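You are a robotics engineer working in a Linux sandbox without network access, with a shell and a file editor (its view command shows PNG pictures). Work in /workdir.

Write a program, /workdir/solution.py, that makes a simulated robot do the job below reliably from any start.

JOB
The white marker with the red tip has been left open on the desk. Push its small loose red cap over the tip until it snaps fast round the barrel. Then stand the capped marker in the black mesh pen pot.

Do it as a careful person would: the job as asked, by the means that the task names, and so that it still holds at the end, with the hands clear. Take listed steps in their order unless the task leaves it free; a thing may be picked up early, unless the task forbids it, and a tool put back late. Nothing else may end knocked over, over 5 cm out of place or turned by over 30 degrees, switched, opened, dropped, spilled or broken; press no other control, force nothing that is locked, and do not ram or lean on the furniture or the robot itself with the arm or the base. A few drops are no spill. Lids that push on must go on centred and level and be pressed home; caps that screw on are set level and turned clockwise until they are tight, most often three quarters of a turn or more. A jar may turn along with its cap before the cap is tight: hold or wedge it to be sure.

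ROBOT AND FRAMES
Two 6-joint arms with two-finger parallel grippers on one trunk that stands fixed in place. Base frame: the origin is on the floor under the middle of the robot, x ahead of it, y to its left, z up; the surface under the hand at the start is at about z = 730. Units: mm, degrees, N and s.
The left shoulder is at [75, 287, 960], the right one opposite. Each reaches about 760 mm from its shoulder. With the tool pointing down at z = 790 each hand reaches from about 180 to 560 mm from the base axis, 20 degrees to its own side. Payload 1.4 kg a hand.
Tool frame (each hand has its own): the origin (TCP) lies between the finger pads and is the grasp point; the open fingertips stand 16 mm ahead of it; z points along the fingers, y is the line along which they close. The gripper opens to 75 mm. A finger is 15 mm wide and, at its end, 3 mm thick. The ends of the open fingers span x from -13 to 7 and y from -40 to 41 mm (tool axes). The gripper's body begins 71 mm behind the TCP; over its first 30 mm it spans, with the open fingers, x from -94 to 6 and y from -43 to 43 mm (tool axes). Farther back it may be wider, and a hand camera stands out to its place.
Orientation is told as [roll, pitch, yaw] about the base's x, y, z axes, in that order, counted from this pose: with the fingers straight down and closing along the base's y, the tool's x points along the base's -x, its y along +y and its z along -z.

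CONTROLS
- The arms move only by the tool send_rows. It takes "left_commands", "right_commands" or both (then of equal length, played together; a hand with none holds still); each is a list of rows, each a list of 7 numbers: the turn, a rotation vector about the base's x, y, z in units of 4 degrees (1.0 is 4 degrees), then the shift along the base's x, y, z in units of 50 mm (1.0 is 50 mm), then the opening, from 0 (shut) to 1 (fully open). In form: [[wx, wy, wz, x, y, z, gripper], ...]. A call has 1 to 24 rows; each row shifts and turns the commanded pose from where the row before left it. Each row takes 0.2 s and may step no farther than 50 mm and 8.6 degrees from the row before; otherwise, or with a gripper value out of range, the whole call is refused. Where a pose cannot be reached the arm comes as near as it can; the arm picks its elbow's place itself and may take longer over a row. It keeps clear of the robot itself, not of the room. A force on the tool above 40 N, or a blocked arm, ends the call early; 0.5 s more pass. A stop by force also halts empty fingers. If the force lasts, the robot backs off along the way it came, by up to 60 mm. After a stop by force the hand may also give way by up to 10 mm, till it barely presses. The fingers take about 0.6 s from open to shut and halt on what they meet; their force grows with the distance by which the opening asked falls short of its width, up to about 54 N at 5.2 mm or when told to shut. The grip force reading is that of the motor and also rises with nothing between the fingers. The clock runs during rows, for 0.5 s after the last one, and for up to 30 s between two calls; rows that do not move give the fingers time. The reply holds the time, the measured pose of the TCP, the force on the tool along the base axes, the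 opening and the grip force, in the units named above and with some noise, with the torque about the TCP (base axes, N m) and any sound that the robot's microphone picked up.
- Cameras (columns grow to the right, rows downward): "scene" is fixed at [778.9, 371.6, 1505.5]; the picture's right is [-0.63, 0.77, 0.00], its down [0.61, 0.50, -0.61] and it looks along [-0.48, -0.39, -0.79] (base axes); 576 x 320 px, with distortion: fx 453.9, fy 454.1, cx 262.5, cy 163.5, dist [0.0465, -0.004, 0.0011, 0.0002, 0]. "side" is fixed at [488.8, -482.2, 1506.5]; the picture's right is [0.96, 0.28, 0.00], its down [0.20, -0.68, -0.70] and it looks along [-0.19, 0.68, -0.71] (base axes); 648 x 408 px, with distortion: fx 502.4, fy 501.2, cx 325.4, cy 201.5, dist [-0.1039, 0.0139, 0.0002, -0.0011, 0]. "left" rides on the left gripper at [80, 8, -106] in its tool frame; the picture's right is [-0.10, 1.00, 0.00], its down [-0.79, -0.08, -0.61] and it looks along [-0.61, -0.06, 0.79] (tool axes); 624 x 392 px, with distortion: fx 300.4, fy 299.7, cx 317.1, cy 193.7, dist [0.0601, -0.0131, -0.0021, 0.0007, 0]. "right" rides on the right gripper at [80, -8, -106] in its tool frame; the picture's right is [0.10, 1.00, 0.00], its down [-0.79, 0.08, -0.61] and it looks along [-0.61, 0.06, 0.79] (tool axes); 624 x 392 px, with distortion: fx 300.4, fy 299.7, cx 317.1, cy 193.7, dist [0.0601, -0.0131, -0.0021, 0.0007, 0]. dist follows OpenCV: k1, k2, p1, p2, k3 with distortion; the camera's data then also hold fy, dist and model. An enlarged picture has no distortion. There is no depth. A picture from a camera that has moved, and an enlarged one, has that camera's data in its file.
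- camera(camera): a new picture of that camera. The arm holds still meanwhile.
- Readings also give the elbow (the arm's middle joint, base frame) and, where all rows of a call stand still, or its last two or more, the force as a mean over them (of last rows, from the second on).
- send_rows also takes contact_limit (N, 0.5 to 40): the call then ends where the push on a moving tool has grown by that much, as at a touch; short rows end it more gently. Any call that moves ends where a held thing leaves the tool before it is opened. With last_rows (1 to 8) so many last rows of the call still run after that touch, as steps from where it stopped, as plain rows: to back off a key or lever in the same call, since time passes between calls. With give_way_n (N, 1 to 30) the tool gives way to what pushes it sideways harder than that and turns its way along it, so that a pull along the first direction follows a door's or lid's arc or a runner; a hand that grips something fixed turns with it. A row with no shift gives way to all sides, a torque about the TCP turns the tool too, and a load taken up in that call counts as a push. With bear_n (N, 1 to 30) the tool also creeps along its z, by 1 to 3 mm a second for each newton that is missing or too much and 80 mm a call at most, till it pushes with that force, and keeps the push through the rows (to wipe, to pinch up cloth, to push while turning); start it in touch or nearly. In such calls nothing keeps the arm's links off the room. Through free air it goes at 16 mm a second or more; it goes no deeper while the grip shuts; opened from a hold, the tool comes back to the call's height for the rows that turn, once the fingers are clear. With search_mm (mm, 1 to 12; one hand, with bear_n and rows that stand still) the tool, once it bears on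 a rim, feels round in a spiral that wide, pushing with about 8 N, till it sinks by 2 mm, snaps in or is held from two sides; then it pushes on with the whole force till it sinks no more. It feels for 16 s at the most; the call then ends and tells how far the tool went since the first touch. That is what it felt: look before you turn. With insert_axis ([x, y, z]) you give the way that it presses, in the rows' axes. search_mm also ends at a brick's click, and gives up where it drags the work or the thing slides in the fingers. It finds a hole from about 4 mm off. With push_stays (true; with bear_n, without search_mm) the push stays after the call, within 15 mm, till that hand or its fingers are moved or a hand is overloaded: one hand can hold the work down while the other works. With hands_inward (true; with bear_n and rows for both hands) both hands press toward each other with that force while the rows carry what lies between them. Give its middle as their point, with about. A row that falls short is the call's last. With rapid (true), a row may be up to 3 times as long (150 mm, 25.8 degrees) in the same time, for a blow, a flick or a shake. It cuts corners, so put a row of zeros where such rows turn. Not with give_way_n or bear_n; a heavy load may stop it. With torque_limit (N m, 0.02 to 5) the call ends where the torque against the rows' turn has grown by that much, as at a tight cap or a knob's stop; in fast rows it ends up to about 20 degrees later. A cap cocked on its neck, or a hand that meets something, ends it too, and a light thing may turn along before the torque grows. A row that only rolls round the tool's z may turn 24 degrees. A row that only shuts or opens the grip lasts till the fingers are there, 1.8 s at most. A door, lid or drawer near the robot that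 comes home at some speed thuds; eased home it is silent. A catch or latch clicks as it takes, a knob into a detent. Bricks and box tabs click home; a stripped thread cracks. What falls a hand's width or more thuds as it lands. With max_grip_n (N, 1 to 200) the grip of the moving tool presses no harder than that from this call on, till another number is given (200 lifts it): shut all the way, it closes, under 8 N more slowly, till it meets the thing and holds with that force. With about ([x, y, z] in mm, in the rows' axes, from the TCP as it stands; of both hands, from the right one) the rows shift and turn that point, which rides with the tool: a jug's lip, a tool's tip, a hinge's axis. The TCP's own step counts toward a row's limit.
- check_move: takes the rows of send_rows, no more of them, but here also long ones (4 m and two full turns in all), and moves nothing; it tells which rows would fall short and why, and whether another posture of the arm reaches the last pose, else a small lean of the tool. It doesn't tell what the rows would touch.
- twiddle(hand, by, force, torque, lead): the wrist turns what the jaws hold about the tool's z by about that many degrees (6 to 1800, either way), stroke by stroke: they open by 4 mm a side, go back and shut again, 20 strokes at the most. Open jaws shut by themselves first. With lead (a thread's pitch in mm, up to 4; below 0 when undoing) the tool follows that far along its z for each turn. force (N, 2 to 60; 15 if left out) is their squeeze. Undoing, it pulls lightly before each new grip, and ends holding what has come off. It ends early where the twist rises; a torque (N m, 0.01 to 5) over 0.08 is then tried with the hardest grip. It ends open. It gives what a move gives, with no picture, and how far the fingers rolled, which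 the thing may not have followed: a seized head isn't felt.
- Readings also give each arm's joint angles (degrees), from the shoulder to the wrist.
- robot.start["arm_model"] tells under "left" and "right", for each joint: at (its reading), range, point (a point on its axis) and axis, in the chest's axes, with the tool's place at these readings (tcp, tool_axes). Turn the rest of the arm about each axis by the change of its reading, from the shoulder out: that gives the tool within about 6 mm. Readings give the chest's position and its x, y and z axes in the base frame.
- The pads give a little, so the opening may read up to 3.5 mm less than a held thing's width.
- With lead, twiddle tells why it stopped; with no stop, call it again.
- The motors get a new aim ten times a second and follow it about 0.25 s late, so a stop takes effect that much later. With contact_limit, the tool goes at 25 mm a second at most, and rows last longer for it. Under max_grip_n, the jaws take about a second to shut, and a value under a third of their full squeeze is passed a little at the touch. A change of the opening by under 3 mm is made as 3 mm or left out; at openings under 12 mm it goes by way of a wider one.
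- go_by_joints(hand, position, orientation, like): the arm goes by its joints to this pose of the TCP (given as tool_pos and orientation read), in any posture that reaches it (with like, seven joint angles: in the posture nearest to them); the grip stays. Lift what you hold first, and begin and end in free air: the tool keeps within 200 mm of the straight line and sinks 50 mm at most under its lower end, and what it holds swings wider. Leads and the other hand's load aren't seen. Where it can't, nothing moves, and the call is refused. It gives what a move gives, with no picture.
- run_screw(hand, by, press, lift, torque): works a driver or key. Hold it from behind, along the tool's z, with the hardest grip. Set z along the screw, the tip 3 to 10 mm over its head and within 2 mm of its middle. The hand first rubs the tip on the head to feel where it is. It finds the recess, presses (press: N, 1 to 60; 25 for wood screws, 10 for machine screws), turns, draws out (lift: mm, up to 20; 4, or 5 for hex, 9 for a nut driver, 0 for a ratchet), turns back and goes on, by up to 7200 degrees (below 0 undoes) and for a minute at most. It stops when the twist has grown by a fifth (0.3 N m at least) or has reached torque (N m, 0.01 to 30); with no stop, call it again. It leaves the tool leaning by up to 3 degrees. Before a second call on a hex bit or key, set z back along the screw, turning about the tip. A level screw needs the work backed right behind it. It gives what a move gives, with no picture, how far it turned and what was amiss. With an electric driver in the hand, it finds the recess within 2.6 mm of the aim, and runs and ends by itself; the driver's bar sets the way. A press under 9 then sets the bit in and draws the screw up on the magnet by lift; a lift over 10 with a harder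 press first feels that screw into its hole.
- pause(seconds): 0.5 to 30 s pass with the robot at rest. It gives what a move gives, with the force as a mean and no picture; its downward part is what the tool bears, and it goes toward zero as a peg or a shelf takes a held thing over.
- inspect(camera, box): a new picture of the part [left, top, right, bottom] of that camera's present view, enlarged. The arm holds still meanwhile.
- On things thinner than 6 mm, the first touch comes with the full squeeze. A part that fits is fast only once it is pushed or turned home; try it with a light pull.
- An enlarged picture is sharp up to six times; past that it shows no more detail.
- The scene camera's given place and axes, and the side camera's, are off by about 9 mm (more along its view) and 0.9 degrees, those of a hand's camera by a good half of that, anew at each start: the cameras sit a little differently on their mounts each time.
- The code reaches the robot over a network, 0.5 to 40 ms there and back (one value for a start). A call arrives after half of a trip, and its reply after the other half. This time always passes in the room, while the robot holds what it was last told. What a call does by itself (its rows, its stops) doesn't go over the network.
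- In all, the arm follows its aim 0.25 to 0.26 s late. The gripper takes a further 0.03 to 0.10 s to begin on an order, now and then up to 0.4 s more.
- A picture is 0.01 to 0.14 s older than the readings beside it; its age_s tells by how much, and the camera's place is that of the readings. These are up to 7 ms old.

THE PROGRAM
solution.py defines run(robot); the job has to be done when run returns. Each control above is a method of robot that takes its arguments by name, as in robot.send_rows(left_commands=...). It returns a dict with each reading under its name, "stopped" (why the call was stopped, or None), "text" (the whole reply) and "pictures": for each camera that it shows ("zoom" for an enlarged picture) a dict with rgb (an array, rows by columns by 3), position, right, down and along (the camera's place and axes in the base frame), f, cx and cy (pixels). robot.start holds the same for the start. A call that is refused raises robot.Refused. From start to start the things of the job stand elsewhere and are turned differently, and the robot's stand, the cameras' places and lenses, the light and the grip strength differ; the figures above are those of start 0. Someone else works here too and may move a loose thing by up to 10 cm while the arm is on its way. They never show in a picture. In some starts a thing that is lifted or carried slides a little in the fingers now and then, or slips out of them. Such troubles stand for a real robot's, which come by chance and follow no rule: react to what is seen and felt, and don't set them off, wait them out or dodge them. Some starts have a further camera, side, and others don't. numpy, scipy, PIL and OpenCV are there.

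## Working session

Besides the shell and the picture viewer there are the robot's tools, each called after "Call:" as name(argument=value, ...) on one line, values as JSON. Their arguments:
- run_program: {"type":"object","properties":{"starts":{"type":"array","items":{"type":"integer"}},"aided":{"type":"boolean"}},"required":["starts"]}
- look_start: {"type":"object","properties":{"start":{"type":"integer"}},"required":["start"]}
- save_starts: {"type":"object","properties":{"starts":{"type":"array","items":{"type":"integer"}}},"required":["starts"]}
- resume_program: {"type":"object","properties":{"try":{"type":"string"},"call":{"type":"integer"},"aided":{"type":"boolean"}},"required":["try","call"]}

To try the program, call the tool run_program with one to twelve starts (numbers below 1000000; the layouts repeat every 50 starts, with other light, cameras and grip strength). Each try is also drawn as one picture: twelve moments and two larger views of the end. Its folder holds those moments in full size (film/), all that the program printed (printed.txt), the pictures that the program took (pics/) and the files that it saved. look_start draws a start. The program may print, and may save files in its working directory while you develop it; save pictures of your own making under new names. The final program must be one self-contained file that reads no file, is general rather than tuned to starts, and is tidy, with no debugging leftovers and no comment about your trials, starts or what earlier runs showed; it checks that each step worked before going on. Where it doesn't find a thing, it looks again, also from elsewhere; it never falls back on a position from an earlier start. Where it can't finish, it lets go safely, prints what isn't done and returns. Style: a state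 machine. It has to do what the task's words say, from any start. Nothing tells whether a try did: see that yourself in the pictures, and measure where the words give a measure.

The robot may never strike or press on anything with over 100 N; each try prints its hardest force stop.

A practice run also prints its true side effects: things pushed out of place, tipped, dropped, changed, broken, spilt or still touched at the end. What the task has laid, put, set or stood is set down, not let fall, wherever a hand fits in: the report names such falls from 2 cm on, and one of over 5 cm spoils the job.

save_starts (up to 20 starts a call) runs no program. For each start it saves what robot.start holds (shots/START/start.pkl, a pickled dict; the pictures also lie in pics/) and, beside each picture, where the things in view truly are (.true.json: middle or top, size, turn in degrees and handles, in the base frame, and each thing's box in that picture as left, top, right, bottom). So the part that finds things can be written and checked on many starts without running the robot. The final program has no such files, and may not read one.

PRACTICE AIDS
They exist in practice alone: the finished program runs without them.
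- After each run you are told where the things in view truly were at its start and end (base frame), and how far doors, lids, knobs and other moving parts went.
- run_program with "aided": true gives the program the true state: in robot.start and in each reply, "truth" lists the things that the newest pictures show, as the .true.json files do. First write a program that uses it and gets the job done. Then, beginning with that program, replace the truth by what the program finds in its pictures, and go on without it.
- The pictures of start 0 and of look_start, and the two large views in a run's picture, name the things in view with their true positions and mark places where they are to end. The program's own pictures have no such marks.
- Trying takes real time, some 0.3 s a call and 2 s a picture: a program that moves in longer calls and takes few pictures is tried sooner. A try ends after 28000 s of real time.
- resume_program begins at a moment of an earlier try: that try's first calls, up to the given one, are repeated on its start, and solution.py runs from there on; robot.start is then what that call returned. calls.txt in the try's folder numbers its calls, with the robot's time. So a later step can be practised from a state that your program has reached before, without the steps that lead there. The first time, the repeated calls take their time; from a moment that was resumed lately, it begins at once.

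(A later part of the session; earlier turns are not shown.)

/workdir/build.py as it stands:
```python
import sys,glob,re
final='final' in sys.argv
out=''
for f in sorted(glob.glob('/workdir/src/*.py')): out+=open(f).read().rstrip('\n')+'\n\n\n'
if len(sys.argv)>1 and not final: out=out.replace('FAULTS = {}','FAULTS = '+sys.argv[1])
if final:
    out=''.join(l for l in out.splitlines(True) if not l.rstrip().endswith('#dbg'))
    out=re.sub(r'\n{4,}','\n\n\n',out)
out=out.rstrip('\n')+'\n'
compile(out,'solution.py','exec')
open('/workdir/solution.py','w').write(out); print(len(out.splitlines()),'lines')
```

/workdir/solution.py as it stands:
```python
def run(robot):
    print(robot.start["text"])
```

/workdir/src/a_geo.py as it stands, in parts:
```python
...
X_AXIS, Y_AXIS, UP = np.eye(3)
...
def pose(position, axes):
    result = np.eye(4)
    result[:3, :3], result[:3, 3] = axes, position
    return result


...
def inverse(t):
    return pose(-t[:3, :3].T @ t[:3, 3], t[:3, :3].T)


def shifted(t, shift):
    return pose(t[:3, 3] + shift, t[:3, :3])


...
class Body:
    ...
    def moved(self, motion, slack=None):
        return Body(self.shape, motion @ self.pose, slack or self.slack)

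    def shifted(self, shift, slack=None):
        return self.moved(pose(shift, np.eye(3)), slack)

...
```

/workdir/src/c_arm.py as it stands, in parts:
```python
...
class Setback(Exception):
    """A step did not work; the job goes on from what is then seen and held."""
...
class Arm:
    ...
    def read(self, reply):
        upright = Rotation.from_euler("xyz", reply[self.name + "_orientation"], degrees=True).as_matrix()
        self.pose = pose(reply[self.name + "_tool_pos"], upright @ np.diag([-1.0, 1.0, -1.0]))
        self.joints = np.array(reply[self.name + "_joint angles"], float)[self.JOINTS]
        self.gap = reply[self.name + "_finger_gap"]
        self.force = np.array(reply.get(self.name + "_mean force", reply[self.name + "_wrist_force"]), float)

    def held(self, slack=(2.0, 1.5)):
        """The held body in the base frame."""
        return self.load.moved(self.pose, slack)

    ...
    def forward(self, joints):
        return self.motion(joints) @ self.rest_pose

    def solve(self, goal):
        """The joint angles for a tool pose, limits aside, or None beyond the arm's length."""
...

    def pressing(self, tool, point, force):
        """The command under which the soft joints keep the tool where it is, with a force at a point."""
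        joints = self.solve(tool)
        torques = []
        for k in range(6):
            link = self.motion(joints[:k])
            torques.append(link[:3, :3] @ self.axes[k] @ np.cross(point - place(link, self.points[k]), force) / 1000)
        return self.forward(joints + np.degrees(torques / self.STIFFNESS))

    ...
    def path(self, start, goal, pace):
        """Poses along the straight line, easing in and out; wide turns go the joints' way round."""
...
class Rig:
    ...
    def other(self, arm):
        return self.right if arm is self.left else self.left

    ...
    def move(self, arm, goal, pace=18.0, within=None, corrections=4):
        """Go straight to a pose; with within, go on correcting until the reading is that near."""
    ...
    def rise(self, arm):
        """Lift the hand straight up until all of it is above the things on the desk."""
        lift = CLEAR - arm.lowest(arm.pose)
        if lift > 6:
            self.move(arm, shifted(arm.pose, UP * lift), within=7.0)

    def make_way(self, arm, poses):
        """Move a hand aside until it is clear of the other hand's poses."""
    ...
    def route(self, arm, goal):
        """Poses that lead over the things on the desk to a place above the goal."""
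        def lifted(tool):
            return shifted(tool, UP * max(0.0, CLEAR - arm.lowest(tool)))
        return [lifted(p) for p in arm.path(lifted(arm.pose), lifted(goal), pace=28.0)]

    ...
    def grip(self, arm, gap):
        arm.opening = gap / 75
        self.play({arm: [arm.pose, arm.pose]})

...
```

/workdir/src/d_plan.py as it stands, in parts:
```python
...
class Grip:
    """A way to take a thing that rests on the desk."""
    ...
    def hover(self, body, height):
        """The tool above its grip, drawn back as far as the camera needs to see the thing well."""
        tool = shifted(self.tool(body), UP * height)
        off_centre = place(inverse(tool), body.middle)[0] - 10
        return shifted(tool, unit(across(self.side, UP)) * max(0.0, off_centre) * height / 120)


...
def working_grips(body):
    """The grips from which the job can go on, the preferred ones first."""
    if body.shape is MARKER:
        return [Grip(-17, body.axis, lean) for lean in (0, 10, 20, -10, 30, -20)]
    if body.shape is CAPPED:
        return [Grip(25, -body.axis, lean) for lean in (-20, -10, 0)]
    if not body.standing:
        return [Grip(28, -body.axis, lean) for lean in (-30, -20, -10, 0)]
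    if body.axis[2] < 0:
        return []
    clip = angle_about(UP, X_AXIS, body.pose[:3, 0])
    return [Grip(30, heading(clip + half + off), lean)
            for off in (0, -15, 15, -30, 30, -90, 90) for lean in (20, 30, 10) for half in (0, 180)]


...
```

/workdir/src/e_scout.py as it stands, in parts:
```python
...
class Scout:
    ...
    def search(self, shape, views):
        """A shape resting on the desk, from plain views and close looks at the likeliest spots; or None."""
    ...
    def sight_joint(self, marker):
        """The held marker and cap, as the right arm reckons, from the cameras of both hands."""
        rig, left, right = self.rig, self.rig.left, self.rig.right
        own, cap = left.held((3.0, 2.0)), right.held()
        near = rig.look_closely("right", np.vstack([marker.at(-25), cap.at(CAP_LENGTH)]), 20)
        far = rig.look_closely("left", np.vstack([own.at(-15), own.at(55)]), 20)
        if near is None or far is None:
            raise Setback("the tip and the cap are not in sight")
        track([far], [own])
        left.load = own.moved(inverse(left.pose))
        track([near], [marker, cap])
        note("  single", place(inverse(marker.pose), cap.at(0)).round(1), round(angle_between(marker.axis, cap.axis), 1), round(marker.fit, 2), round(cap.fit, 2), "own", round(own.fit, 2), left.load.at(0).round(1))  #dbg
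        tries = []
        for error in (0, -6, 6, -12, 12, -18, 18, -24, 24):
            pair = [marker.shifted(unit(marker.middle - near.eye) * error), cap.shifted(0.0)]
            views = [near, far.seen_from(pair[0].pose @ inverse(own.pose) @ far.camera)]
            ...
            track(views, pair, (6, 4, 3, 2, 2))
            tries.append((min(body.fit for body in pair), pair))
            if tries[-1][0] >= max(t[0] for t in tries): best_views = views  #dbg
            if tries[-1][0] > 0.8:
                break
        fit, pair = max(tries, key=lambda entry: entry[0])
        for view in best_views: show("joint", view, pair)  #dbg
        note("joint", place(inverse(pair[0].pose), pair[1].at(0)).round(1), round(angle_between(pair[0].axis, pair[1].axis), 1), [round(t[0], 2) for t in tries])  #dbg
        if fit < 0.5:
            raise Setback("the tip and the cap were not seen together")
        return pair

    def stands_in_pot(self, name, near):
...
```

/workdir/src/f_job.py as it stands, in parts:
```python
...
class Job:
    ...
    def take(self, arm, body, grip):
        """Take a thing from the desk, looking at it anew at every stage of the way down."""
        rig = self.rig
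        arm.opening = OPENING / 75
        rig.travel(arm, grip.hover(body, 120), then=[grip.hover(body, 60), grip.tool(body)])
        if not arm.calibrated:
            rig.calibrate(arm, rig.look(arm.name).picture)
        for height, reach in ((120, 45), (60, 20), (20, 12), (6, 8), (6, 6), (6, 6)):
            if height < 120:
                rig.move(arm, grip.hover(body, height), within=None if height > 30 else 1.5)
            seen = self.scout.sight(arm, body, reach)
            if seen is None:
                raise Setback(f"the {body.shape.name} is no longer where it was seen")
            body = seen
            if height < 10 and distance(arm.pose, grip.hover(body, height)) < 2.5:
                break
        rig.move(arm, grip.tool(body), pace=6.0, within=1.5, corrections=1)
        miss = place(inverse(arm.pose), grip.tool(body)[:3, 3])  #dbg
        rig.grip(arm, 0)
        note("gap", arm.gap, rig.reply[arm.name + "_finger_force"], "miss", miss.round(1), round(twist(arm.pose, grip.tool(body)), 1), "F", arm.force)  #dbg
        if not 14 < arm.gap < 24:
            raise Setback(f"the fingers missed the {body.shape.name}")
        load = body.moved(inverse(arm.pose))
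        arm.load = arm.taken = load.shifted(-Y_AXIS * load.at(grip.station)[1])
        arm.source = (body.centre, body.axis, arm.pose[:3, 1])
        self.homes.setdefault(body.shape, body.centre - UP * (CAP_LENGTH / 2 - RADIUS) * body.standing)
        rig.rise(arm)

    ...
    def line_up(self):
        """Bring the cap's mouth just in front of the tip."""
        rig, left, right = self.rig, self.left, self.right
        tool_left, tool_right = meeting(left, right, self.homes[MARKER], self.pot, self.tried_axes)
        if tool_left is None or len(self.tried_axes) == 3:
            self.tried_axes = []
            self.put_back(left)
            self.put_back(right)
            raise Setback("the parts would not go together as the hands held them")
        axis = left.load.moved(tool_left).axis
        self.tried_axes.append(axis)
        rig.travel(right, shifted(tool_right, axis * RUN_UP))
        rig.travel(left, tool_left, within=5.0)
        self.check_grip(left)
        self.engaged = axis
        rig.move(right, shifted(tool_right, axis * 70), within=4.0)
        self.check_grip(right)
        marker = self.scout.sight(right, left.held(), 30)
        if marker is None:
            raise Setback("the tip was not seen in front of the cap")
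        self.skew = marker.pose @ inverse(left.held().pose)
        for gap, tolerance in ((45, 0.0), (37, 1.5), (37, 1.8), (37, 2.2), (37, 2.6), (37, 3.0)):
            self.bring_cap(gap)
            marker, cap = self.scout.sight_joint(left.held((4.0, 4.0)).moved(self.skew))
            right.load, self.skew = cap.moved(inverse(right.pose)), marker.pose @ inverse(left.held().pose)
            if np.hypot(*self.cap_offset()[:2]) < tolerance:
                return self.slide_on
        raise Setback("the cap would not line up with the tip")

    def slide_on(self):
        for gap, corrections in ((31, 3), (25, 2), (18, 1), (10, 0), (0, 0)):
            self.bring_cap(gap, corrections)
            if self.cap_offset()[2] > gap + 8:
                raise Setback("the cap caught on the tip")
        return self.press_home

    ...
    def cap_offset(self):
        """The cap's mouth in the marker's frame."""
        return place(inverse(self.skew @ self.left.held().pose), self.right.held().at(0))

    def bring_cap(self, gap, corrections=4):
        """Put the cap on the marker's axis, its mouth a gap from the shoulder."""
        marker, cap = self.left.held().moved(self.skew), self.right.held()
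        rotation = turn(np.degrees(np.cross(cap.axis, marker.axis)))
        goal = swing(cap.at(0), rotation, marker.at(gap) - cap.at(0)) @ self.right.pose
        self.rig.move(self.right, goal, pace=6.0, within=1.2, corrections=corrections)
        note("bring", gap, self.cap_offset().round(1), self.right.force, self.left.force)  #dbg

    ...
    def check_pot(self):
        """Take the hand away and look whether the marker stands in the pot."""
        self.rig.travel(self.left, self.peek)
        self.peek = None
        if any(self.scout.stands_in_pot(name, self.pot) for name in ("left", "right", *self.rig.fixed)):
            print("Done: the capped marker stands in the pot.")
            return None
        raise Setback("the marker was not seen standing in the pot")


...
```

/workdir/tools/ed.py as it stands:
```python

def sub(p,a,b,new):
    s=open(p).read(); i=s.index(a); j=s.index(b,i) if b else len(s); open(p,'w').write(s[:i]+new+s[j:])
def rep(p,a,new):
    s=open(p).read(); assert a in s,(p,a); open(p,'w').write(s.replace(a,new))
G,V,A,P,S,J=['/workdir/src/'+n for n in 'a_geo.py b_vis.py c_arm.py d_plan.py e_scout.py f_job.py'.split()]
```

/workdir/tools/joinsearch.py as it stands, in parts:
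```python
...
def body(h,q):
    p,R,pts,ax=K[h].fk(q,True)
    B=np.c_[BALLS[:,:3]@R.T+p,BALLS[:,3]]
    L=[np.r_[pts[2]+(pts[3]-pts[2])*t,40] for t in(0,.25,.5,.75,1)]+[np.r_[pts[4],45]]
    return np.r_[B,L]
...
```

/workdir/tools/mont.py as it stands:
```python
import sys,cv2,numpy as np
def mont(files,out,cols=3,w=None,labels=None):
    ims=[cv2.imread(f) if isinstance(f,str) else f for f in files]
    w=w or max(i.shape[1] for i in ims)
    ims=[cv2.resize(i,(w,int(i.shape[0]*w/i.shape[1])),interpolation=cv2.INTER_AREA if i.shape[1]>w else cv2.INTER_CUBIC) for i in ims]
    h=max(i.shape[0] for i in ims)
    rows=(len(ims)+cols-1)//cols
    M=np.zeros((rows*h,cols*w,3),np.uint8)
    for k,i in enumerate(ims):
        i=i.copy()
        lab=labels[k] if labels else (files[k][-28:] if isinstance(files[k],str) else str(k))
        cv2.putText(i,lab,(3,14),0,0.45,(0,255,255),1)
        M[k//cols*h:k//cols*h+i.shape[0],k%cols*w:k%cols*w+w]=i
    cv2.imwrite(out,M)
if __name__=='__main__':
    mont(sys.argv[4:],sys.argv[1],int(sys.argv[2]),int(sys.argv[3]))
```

```bash
cd /workdir && cat > /tmp/e4.py <<'EOF'
exec(open('/workdir/tools/ed.py').read())
rep(A,'''    def pressing(self''','''    def within_limits(self, tool):
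        """The tool at the same place, turned as far as it takes to keep the joints off their ends."""
        for _ in range(3):
            joints = self.solve(tool)
            if joints is not None:
                tool = pose(tool[:3, 3], self.forward(np.clip(joints, *(self.limits + (4, -4)).T))[:3, :3])
        return tool

    def pressing(self''')
rep(A,"self.move(arm, shifted(arm.pose, UP * lift), within=7.0)","self.move(arm, arm.within_limits(shifted(arm.pose, UP * lift)), within=7.0)")
rep(A,'''        return [lifted(p) for p in arm.path(lifted(arm.pose), lifted(goal), pace=28.0)]''',
'''        return [lifted(arm.within_limits(lifted(p))) for p in arm.path(lifted(arm.pose), lifted(goal), pace=28.0)]''')
rep(J,'''            body = seen
            if height < 10''','''            body = seen
            rig.make_way(rig.other(arm), [grip.hover(body, 60), grip.tool(body)])
            if height < 10''')
rep(J,"rig.move(arm, grip.tool(body), pace=6.0, within=1.5, corrections=1)","rig.move(arm, grip.tool(body), pace=6.0, within=2.0, corrections=3)")
rep(P,"Grip(-17, body.axis, lean)","Grip(-15.5, body.axis, lean)")
sub(J,"        for gap, tolerance in ((45, 0.0)","    def slide_on(self):",'''        for gap, tolerance in ((42, 0.0), (36, 1.5), (36, 1.8), (36, 2.2), (36, 2.6), (36, 3.0)):
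            self.bring_cap(gap)
            pair = self.scout.sight_joint(left.held((4.0, 4.0)).moved(self.skew))
            if pair:
                marker, cap = pair
                right.load, self.skew = cap.moved(inverse(right.pose)), marker.pose @ inverse(left.held().pose)
                if np.hypot(*self.cap_offset()[:2]) < tolerance:
                    return self.slide_on
            elif tolerance:
                raise Setback("the tip and the cap were not seen together")
        raise Setback("the cap would not line up with the tip")

''')
rep(S,'''            raise Setback("the tip and the cap are not in sight")''','''            return None''')
rep(S,'''        if fit < 0.5:
            raise Setback("the tip and the cap were not seen together")
        return pair
''','''        return pair if fit > 0.5 else None
''')
rep(S,'as the right arm reckons, from the cameras of both hands."""','as the right arm reckons, from the cameras of both hands; or None."""')
EOF
python3 /tmp/e4.py; python3 build.py "{('slide_on',1):'right'}"
```

```text
1624 lines
```

Call:
run_program(starts=[24,25,26,27], aided=true)

```text
start 24: the program ran to its end; ended at 260 s after 236 calls; force stops 0; side effects: none; picture: runs/025_start24/film.png
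truly, at the start (base frame, mm): marker middle [416.0, -21.0, 739.0], turned -90.0 degrees; pen pot middle [722.0, 90.0, 779.0], turned 50.0 degrees; marker cap middle [500.0, -182.0, 750.0], turned -90.0 degrees; ink pad lid middle [410.0, 240.0, 742.0], turned to -0.0 degrees (shut 0.0, open 170.0); ink pad middle [414.0, 240.0, 735.0], turned -90.0 degrees; headphones middle [450.0, -420.0, 767.0], turned -70.0 degrees; dial middle [600.0, -120.0, 778.0], turned to 0.0 degrees (shut 0.0, open 355.0); kitchen timer middle [600.0, -120.0, 747.0], turned -90.0 degrees
truly, at the end (base frame, mm): marker middle [737.0, 104.0, 797.0], turned -30.0 degrees; pen pot middle [722.0, 90.0, 779.0], turned 51.0 degrees; marker cap middle [738.0, 105.0, 849.0], turned 28.0 degrees; dial middle [600.0, -120.0, 778.0], turned to 0.0 degrees (shut 0.0, open 355.0); kitchen timer middle [600.0, -120.0, 747.0], turned -90.0 degrees; stapler arm middle [811.0, -60.0, 771.0], turned to -0.0 degrees (shut 0.0, open 9.0); ink pad lid middle [410.0, 240.0, 742.0], turned to -0.0 degrees (shut 0.0, open 170.0); ink pad middle [414.0, 240.0, 735.0], turned -90.0 degrees; pencil middle [630.0, -300.0, 734.0], turned -80.0 degrees; rubber stamp middle [800.0, 180.0, 769.0], turned 0.0 degrees; stapler middle [810.0, -60.0, 746.0], turned -10.0 degrees; headphones middle [450.0, -420.0, 767.0], turned -70.0 degrees; eraser middle [610.0, -380.0, 736.0], turned -65.0 degrees; hole punch lever middle [830.0, -241.0, 788.0], turned to -0.0 degrees (shut 0.0, open 16.0)
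truly, parts that move: ink pad lid turns from 0 (shut) to 170 (open) degrees: -0 at the start, -0 to -0 on the way, -0 at the end; dial turns from 0 (shut) to 355 (open) degrees: 0 at the start, 0 to 0 on the way, 0 at the end; hole punch lever turns from 0 (shut) to 16 (open) degrees: -0 at the start, -0 to -0 on the way, -0 at the end; stapler arm turns from 0 (shut) to 9 (open) degrees: -0 at the start, -0 to -0 on the way, -0 at the end
Done: the capped marker stands in the pot.

start 25: the program ran to its end; ended at 564 s after 424 calls; force stops 0; side effects: none; picture: runs/025_start25/film.png
truly, at the start (base frame, mm): marker middle [366.0, -21.0, 739.0], turned -90.0 degrees; pen pot middle [471.0, 130.0, 779.0], turned -140.0 degrees; ink pad lid middle [360.0, 240.0, 742.0], turned to -0.0 degrees (shut 0.0, open 170.0); ink pad middle [364.0, 240.0, 735.0], turned -90.0 degrees; marker cap middle [450.0, -182.0, 750.0], turned -90.0 degrees; dial middle [550.0, -120.0, 778.0], turned to 0.0 degrees (shut 0.0, open 355.0); kitchen timer middle [550.0, -120.0, 747.0], turned -90.0 degrees; headphones middle [400.0, -420.0, 767.0], turned -70.0 degrees
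truly, at the end (base frame, mm): marker middle [463.0, -20.0, 739.0], turned -89.0 degrees; pen pot middle [471.0, 130.0, 779.0], turned -140.0 degrees; marker cap middle [347.0, -99.0, 738.0], turned -106.0 degrees; dial middle [550.0, -120.0, 778.0], turned to 0.0 degrees (shut 0.0, open 355.0); kitchen timer middle [550.0, -120.0, 747.0], turned -90.0 degrees; headphones middle [400.0, -420.0, 767.0], turned -70.0 degrees; pencil middle [580.0, -300.0, 734.0], turned -80.0 degrees; ink pad lid middle [360.0, 240.0, 742.0], turned to -0.0 degrees (shut 0.0, open 170.0); ink pad middle [364.0, 240.0, 735.0], turned -90.0 degrees; eraser middle [560.0, -380.0, 736.0], turned -65.0 degrees; stapler arm middle [761.0, -60.0, 771.0], turned to -0.0 degrees (shut 0.0, open 9.0); stapler middle [760.0, -60.0, 746.0], turned -10.0 degrees; rubber stamp middle [750.0, 180.0, 769.0], turned 0.0 degrees; hole punch lever middle [780.0, -241.0, 788.0], turned to -0.0 degrees (shut 0.0, open 16.0); calculator middle [670.0, -450.0, 740.0], turned -98.0 degrees; loan card middle [350.0, -600.0, 730.0], turned -90.0 degrees
truly, parts that move: ink pad lid turns from 0 (shut) to 170 (open) degrees: -0 at the start, -0 to -0 on the way, -0 at the end; dial turns from 0 (shut) to 355 (open) degrees: 0 at the start, 0 to 0 on the way, 0 at the end; hole punch lever turns from 0 (shut) to 16 (open) degrees: -0 at the start, -0 to -0 on the way, -0 at the end; stapler arm turns from 0 (shut) to 9 (open) degrees: -0 at the start, -0 to -0 on the way, -0 at the end
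Not done: the cap is not on the marker, and the marker does not stand in the pot (the tip was not seen in front of the cap).

start 26: the program ran to its end; ended at 629 s after 476 calls; force stops 0; side effects: none; picture: runs/025_start26/film.png
truly, at the start (base frame, mm): marker middle [417.0, 29.0, 739.0], turned -90.0 degrees; pen pot middle [522.0, 143.0, 779.0], turned 130.0 degrees; marker cap middle [500.0, -132.0, 750.0], turned -90.0 degrees; ink pad lid middle [410.0, 290.0, 742.0], turned to -0.0 degrees (shut 0.0, open 170.0); ink pad middle [414.0, 290.0, 735.0], turned -90.0 degrees; headphones middle [450.0, -370.0, 767.0], turned -70.0 degrees; dial middle [600.0, -70.0, 778.0], turned to 0.0 degrees (shut 0.0, open 355.0); kitchen timer middle [600.0, -70.0, 747.0], turned -90.0 degrees; pencil middle [630.0, -250.0, 734.0], turned -80.0 degrees
truly, at the end (base frame, mm): marker middle [422.0, 34.0, 739.0], turned -90.0 degrees; pen pot middle [522.0, 143.0, 779.0], turned 130.0 degrees; marker cap middle [335.0, -3.0, 738.0], turned -80.0 degrees; dial middle [600.0, -70.0, 778.0], turned to 0.0 degrees (shut 0.0, open 355.0); headphones middle [450.0, -370.0, 767.0], turned -70.0 degrees; kitchen timer middle [600.0, -70.0, 747.0], turned -90.0 degrees; ink pad lid middle [410.0, 290.0, 742.0], turned to -0.0 degrees (shut 0.0, open 170.0); ink pad middle [414.0, 290.0, 735.0], turned -90.0 degrees; pencil middle [630.0, -250.0, 734.0], turned -80.0 degrees; eraser middle [610.0, -330.0, 736.0], turned -65.0 degrees; loan card middle [400.0, -550.0, 730.0], turned -90.0 degrees; stapler arm middle [811.0, -10.0, 771.0], turned to -0.0 degrees (shut 0.0, open 9.0); stapler middle [810.0, -10.0, 746.0], turned -10.0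 degrees; loan card middle [550.0, -550.0, 730.0], turned -90.0 degrees
truly, parts that move: ink pad lid turns from 0 (shut) to 170 (open) degrees: -0 at the start, -0 to -0 on the way, -0 at the end; dial turns from 0 (shut) to 355 (open) degrees: 0 at the start, 0 to 0 on the way, 0 at the end; hole punch lever turns from 0 (shut) to 16 (open) degrees: -0 at the start, -0 to -0 on the way, -0 at the end; stapler arm turns from 0 (shut) to 9 (open) degrees: -0 at the start, -0 to -0 on the way, -0 at the end
Not done: the cap is not on the marker, and the marker does not stand in the pot (the tip was not seen in front of the cap).

start 27: the program ran to its end; ended at 560 s after 441 calls; force stops 0; side effects: none; picture: runs/025_start27/film.png
truly, at the start (base frame, mm): marker middle [317.0, 79.0, 739.0], turned -90.0 degrees; pen pot middle [551.0, 131.0, 779.0], turned -95.0 degrees; marker cap middle [400.0, -82.0, 750.0], turned -90.0 degrees; ink pad lid middle [310.0, 340.0, 742.0], turned to -0.0 degrees (shut 0.0, open 170.0); ink pad middle [314.0, 340.0, 735.0], turned -90.0 degrees; dial middle [500.0, -20.0, 778.0], turned to 0.0 degrees (shut 0.0, open 355.0); kitchen timer middle [500.0, -20.0, 747.0], turned -90.0 degrees; headphones middle [350.0, -320.0, 767.0], turned -70.0 degrees; pencil middle [530.0, -200.0, 734.0], turned -80.0 degrees; eraser middle [510.0, -280.0, 736.0], turned -65.0 degrees
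truly, at the end (base frame, mm): marker middle [332.0, 83.0, 739.0], turned -90.0 degrees; pen pot middle [551.0, 131.0, 779.0], turned -95.0 degrees; marker cap middle [412.0, -82.0, 738.0], turned -167.0 degrees; pencil middle [530.0, -200.0, 734.0], turned -80.0 degrees; dial middle [500.0, -20.0, 778.0], turned to 0.0 degrees (shut 0.0, open 355.0); eraser middle [510.0, -280.0, 736.0], turned -65.0 degrees; kitchen timer middle [500.0, -20.0, 747.0], turned -90.0 degrees; headphones middle [350.0, -320.0, 767.0], turned -70.0 degrees; ink pad lid middle [310.0, 340.0, 742.0], turned to -0.0 degrees (shut 0.0, open 170.0); ink pad middle [314.0, 340.0, 735.0], turned -90.0 degrees; calculator middle [620.0, -350.0, 740.0], turned -98.0 degrees; hole punch lever middle [730.0, -141.0, 788.0], turned to -0.0 degrees (shut 0.0, open 16.0); hole punch middle [740.0, -140.0, 749.0], turned -85.0 degrees; loan card middle [450.0, -500.0, 730.0], turned -90.0 degrees; stapler arm middle [711.0, 40.0, 771.0], turned to -0.0 degrees (shut 0.0, open 9.0); loan card middle [300.0, -500.0, 730.0], turned -90.0 degrees
truly, parts that move: ink pad lid turns from 0 (shut) to 170 (open) degrees: -0 at the start, -0 to -0 on the way, -0 at the end; dial turns from 0 (shut) to 355 (open) degrees: 0 at the start, 0 to 0 on the way, 0 at the end; hole punch lever turns from 0 (shut) to 16 (open) degrees: -0 at the start, -0 to -0 on the way, -0 at the end; stapler arm turns from 0 (shut) to 9 (open) degrees: -0 at the start, -0 to -0 on the way, -0 at the end
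Not done: the cap is not on the marker, and the marker does not stand in the pot (the tip was not seen in front of the cap).
```

```bash
cd /workdir && python3 tools/rep.py 4 | cut -c1-130 | uniq -c | head -60; for s in 25 26 27; do echo "--- $s"; sed -n '/^FAULT/,$p' runs/025_start$s/log.txt | cut -c1-170 | grep -v -E '^== (recover|choose)' | head -17; done
```

```text
      1 025_start24 | Done | sight [0.67, 0.86] joint [0.92, 0.91, 0.94, 0.72, 0.74, 0.76] snap 10.0 pot 0.8 0.81 0.65 0.82 [[23, 0, 138],
      1      slide_on FAULT right
      1      slide_on SETBACK the cap slipped out of the fingers
      1      turn_round TEXT ['left hand out of reach, approached as far as the arm can: row 5 (row 5: joint 4 at its end (1 is at the sho
      1      turn_round SETBACK row 7 steps farther than a row can; nothing moved
      1      turn_round TEXT ["left hand out of reach, approached as far as the arm can: row 7 (row 7: the arm can't take that pose from t
      1      turn_round TEXT ["left hand out of reach, approached as far as the arm can: row 1 (row 1: the arm can't take that pose from t
      1      turn_round SETBACK the left arm fell short of its aim
      1      turn_round TEXT ['left hand out of reach, approached as far as the arm can: row 8 (row 8: joint 4 at its end (1 is at the sho
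      1      turn_round SETBACK row 4 steps farther than a row can; nothing moved
      1      recover TEXT ['left hand out of reach, approached as far as the arm can: row 1 (row 1: joint 4 at its end (1 is at the should
      1      recover MISSES [14.5, 18.3] [28.  70.3 16.8 84.4 56.2 74.9] [-3.9  2.3  0.5]
      1      recover MISSES [14.5, 18.3, 12.7] [28.1 73.8 16.5 85.2 56.2 74.7] [ 3.9 -2.  -3.3]
      1      recover TEXT ['left hand out of reach, approached as far as the arm can: row 1 (row 1: joint 4 at its end (1 is at the should
      1      turn_round TEXT ['left hand out of reach, approached as far as the arm can: row 11 (row 11: joint 4 at its end (1 is at the s
      1      turn_round TEXT ['left hand out of reach, approached as far as the arm can: row 1 (row 1: joint 4 at its end (1 is at the sho
      1      turn_round SETBACK the left arm fell short of its aim
      1      turn_round TEXT ['left hand out of reach, approached as far as the arm can: row 6 (row 6: joint 4 at its end (1 is at the sho
      1      turn_round TEXT ['left hand out of reach, approached as far as the arm can: row 1 (row 1: joint 4 at its end (1 is at the sho
      1      turn_round SETBACK the left arm fell short of its aim
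      1 025_start25 | Not done: the cap is not on the marker, and the marker does not stand in the pot (the tip was not seen in front of t
      1      take_marker SETBACK the marker is no longer where it was seen
      1      slide_on FAULT right
      1      slide_on SETBACK the cap slipped out of the fingers
      2      line_up SETBACK the tip was not seen in front of the cap
      1      line_up MISSES [19.4, 8.4] [39.2 63.8 31.1 78.8 96.  36.3] [ 7.  -5.7 -0.1]
      1      line_up SETBACK the parts would not go together as the hands held them
      1      take_cap held cap 1.0 0.0 moved [ 2.4  0.2 -5.5] 8.9 in tool [29.3  0.4  1.1] [-0.99 -0.01  0.15]
      3      line_up SETBACK the tip was not seen in front of the cap
      1      line_up SETBACK the parts would not go together as the hands held them
      3      line_up SETBACK the tip was not seen in front of the cap
      1      line_up SETBACK the parts would not go together as the hands held them
      2      line_up SETBACK the tip was not seen in front of the cap
      1 025_start26 | Not done: the cap is not on the marker, and the marker does not stand in the pot (the tip was not seen in front of t
      1      line_up SETBACK the tip was not seen in front of the cap
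      1      slide_on FAULT right
      1      slide_on SETBACK the cap slipped out of the fingers
      1      take_cap held cap 0.75 0.0 moved [ 2.9 -0.3 -7.3] 12.5 in tool [30.2 -1.  -1.4] [-0.98  0.03  0.21]
      1      line_up SETBACK the tip was not seen in front of the cap
      1      line_up SETBACK the right arm fell short of its aim
      2      line_up SETBACK the tip was not seen in front of the cap
      1      slide_on SETBACK the cap caught on the tip
      1      line_up SETBACK the parts would not go together as the hands held them
      1      take_cap held cap 0.74 0.0 moved [  7.1  -0.8 -13.7] 19.8 in tool [ 33.1  -1.1 -10.2] [-0.94  0.01  0.34]
      1      take_cap SETBACK the right arm fell short of its aim
      2      line_up SETBACK the tip was not seen in front of the cap
      1      line_up held cap 0.9 0.0 moved [-1.8  0.7  3.9] 10.5 in tool [27.7  0.8  9.1] [-1.   -0.01 -0.07]
      1      line_up SETBACK the tip was not seen in front of the cap
      1      line_up SETBACK the parts would not go together as the hands held them
      1      line_up held cap 0.94 0.0 moved [-1. -0.  4.] 7.3 in tool [27.8  0.9 12.4] [-1.   -0.01 -0.06]
      2      line_up SETBACK the tip was not seen in front of the cap
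      1 025_start27 | Not done: the cap is not on the marker, and the marker does not stand in the pot (the tip was not seen in front of t
      1      slide_on FAULT right
      1      slide_on SETBACK the cap slipped out of the fingers
      1      line_up SETBACK the tip was not seen in front of the cap
      1      line_up held marker 0.93 0.29 moved [ 1.1  0.2 -2.6] 8.6 in tool [15.5  0.4  8.8] [ 0.99  0.   -0.16]
      1      line_up SETBACK the tip was not seen in front of the cap
      1      line_up SETBACK the parts would not go together as the hands held them
      1      take_marker held marker 0.99 0.64 moved [-3.1  0.2 -5. ] 30.4 in tool [13.3  0.1 12.4] [ 0.86  0.   -0.51]
      1      take_marker TEXT ["left hand out of reach, approached as far as the arm can: row 2 (row 2: the arm would meet the robot's bod
--- 25
FAULT right
SETBACK the cap slipped out of the fingers
== take_cap 96.8
recognise cap [345. -93. 744.] ['0.95/0.00', '0.49/0.00', '0.11/0.00', '1.00/0.00'] [ 0.95 -0.32  0.02]
grip 1.0 (array([-0.95,  0.32, -0.02]), -10)
sight cap 0.99 0.0 moved [-0.8 -1.6 -5.1] 1.7 in tool [  4.5  -1.7 137.8] [-0.99  0.02 -0.15]
sight cap 0.97 0.0 moved [1.1 1.1 1.3] 0.0 in tool [17.3 -1.  73.3] [-0.99  0.   -0.17]
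sight cap 0.94 0.0 moved [0.9 0.8 0.4] 1.2 in tool [21.7  1.7 31.4] [-0.99 -0.   -0.16]
sight cap 0.91 0.0 moved [-0.4  0.1  0.5] 1.2 in tool [26.5 -0.  18.7] [-0.99  0.01 -0.16]
gap 18.4 57.9 miss [-1.1  0.5  1.3] 0.1 F [-3.4  -1.15  1.43]
held cap 0.91 0.0 moved [ 1.1  0.8 -0.8] 4.2 in tool [26.3  0.9 16. ] [-0.97 -0.   -0.24]
== line_up 117.5
meeting 0.35 [517. -96. 900.] (array([-0.87,  0.  ,  0.5 ]), array([20., 69., 44., 44., 34., 56.]), array([ 16.,  31., 127., -44.,  28., -84.]), 50)
held marker 0.91 0.33 moved [-0.5  0.   0.7] 0.4 in tool [13.4 -0.   4.9] [ 0.98  0.   -0.19]
held cap 0.9 0.0 moved [-0.1  0.1  0.5] 0.3 in tool [26.1  1.1 16.5] [-0.97 -0.01 -0.25]
sight marker 0.46 0.0 moved [1.8 0.7 6.1] 1.2 in tool [91.7 -4.6 31.6] [-0.97 -0.   -0.25]
SETBACK the tip was not seen in front of the cap
--- 26
FAULT right
SETBACK the cap slipped out of the fingers
== take_cap 103.6
recognise cap [196.  26. 744.] ['0.44/0.00', '0.33/0.00', '0.37/0.00', '0.19/0.00'] [ 1.   -0.01  0.  ]
recognise cap [301.  -7. 744.] ['0.90/0.00', '0.33/0.00', '0.27/0.00', '0.19/0.00'] [ 0.99  0.16 -0.04]
grip 1.0 (array([-0.99, -0.16,  0.04]), 0)
sight cap 0.89 0.0 moved [ 30.  -16.5   3.8] 4.0 in tool [ -6.6 -20.4 130. ] [-1.    0.01 -0.05]
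sight cap 0.99 0.0 moved [-0.1  0.8 -0.8] 0.5 in tool [26.8 -1.9 73. ] [-1.   -0.   -0.01]
sight cap 0.97 0.0 moved [-0.7  1.4  0.7] 0.3 in tool [26.1  3.8 26.7] [-1.   -0.   -0.01]
sight cap 0.97 0.0 moved [-1.3  1.6  0. ] 0.6 in tool [27.4  2.1 15.9] [-1.    0.01  0.01]
gap 18.6 56.7 miss [ 0.4  0.6 -0.1] 0.2 F [-1.73 -1.94  1.18]
held cap 0.75 0.0 moved [ 2.9 -0.3 -7.3] 12.5 in tool [30.2 -1.  -1.4] [-0.98  0.03  0.21]
== line_up 127.7
meeting 0.52 [476. -36. 900.] (array([-0.93,  0.25,  0.26]), array([24., 53., 62., 57., 47., 23.]), array([  26.,   22.,  135.,  -28.,   28., -104.]), 38)
held marker 0.96 0.17 moved [-0.1 -0.   0.2] 0.3 in tool [14.3  0.2  5.2] [ 0.98  0.01 -0.18]
held cap 0.83 0.0 moved [ 0.6  0.  -0.6] 0.1 in tool [30.7 -1.  -2. ] [-0.98  0.04  0.22]
sight marker 0.33 0.0 moved [ 4.   1.2 -4.3] 0.1 in tool [103.1   1.6 -13.4] [-0.98  0.02  0.22]
--- 27
FAULT right
SETBACK the cap slipped out of the fingers
== take_cap 72.8
recognise cap [345.  90. 744.] ['0.96/0.00', '0.95/0.00', '0.16/0.00'] [-0.63  0.77 -0.05]
grip -0.05 (array([ 0.63, -0.77,  0.05]), 0)
sight cap 0.89 0.0 moved [-4.9 10.5 22.8] 3.5 in tool [-29.7   6.6 102. ] [ 0.97 -0.04  0.22]
sight cap 0.99 0.0 moved [ 1.1  0.  -0.7] 2.1 in tool [-33.7  -1.5  64.8] [ 0.98 -0.01  0.21]
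sight cap 0.98 0.0 moved [ 3.4 -1.2  0.9] 0.4 in tool [-28.6   3.1  20.1] [0.96 0.01 0.26]
sight cap 0.99 0.0 moved [-0.2 -0.1 -0.2] 0.0 in tool [-20.7   1.1   8.3] [ 0.97 -0.    0.26]
gap 18.5 50.1 miss [-0.5 -1.8  0.3] 0.3 F [4.38 4.34 0.76]
held cap 1.0 0.0 moved [0.5 0.1 0.9] 0.8 in tool [-20.1   0.    5.4] [0.97 0.01 0.25]
laying 1.0 [-0.26  0.97  0.  ]
laid [1.  0.4 2.1] [-3.4 -1.4  4.8]
== take_cap 111.1
grip 1.0 (array([ 0.26, -0.97,  0.  ]), 0)
sight cap 0.96 0.0 moved [ 0.3  0.6 -5.5] 0.6 in tool [ 25.6  -2.2 139.2] [-1.    0.01 -0.01]
sight cap 0.97 0.0 moved [ 1.3 -0.3  1.2] 1.4 in tool [30.2  4.4 79.4] [-1.   -0.   -0.02]
```

```bash
cd /workdir && cat > tools/pick.py <<'EOF'
import sys,glob,re
# pick.py run tag regex : files of that tag whose log line matches (after FAULT)
d,tag,rx=sys.argv[1:4]
fs=sorted(glob.glob(f'{d}/v*_{tag}.jpg')); k=-1; on=not any('FAULT' in l for l in open(d+'/log.txt'))
for l in open(d+'/log.txt'):
    on|=l.startswith('FAULT')
    if l.startswith(tag+' '):
        k+=1
        if on and re.search(rx,l): print(fs[k])
EOF
python3 tools/mont.py viz/m.png 4 470 $(for s in 24 25 26 27; do python3 tools/pick.py runs/025_start$s sight 'sight cap' | sed -n '1p;2p;4p'; python3 tools/pick.py runs/025_start$s held 'held cap' | head -1; done); sed -n '/^FAULT/,$p' runs/025_start24/log.txt | grep -E '^(grip|meeting|laying|held|TRUE|over|standing)' | cut -c1-200
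```

```text
grip 1.0 (array([-0.18, -0.98,  0.01]), -10)
held cap 0.93 0.0 moved [ 7.  -0.2 -1.2] 4.1 in tool [33.4 -0.5 12. ] [-0.99  0.02 -0.1 ]
meeting 0.58 [478. -88. 900.] (array([-0.35, -0.61,  0.71]), array([28., 65., 36., 68., 55., 96.]), array([ 46.,  21., 129., -26., 164.,  80.]), 37)
held marker 0.93 0.5 moved [ 0.2  0.2 -0.5] 0.1 in tool [13.5  0.2  7.7] [ 0.98  0.01 -0.17]
held cap 0.84 0.0 moved [ 0.1  0.1 -0.1] 0.2 in tool [33.5 -0.4 12. ] [-0.99  0.02 -0.11]
held capped marker 0.91 0.0 moved [-0.2 -0.2  0.4] 0.7 in tool [13.4  0.1  8.3] [ 0.98  0.   -0.19]
laying 1.0 [ 0.42  0.91 -0.  ]
held capped marker 0.9 0.29 moved [-0.  -0.   0.2] 0.3 in tool [13.4  0.1  8.6] [ 0.98  0.   -0.19]
laying 1.0 [ 0.42  0.91 -0.  ]
held capped marker 0.88 0.25 moved [ 0.  -0.  -0.1] 0.1 in tool [13.4  0.1  8.6] [ 0.98  0.   -0.2 ]
laying 1.0 [ 0.42  0.91 -0.  ]
held capped marker 0.88 0.25 moved [-0. -0.  0.] 0.0 in tool [13.4  0.1  8.6] [ 0.98  0.   -0.2 ]
laying 1.0 [0.42 0.91 0.  ]
held capped marker 0.89 0.29 moved [-0.   0.   0.2] 0.1 in tool [13.4  0.1  8.8] [ 0.98  0.   -0.19]
laying 1.0 [ 0.42  0.91 -0.  ]
held capped marker 0.89 0.21 moved [-0.   0.   0.1] 0.2 in tool [13.3  0.1  8.8] [ 0.98  0.   -0.19]
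laying 1.0 [ 0.42  0.91 -0.  ]
grip 1.0 (array([-0.43, -0.9 ,  0.  ]), -20)
held capped marker 0.85 0.52 moved [ 0.5 -0.  -0.1] 0.4 in tool [22.  -0.  19.3] [-0.94 -0.   -0.34]
held capped marker 0.85 0.62 moved [0.1 0.1 0.1] 0.5 in tool [22.1  0.  19.3] [-0.94  0.   -0.33]
standing [ 17.  67.  57. -15.  90.  -0.] [ 0. -0.  1.]
over 0.89 -20 -1.5 [ 14.5 -13.8  -0. ]
TRUE [('marker', [745.0, 90.0, 917.0], 3), ('pen pot', [722.0, 90.0, 779.0], 0), ('marker cap', [744.0, 91.0, 969.0], 3)]
held capped marker 0.85 0.69 moved [ 0.   0.  -0.1] 0.2 in tool [22.1  0.  19.1] [-0.94  0.   -0.33]
standing [ 16.  63.  67. -20.  90.  -0.] [ 0. -0.  1.]
over 0.89 -1 -1.5 [ 0.7 -0.7 -0. ]
TRUE [('marker', [731.0, 106.0, 918.0], 3), ('pen pot', [722.0, 90.0, 779.0], 0), ('marker cap', [730.0, 108.0, 970.0], 3)]
TRUE [('marker', [733.0, 105.0, 798.0], 4), ('pen pot', [722.0, 90.0, 779.0], 0), ('marker cap', [731.0, 107.0, 849.0], 4)]
```

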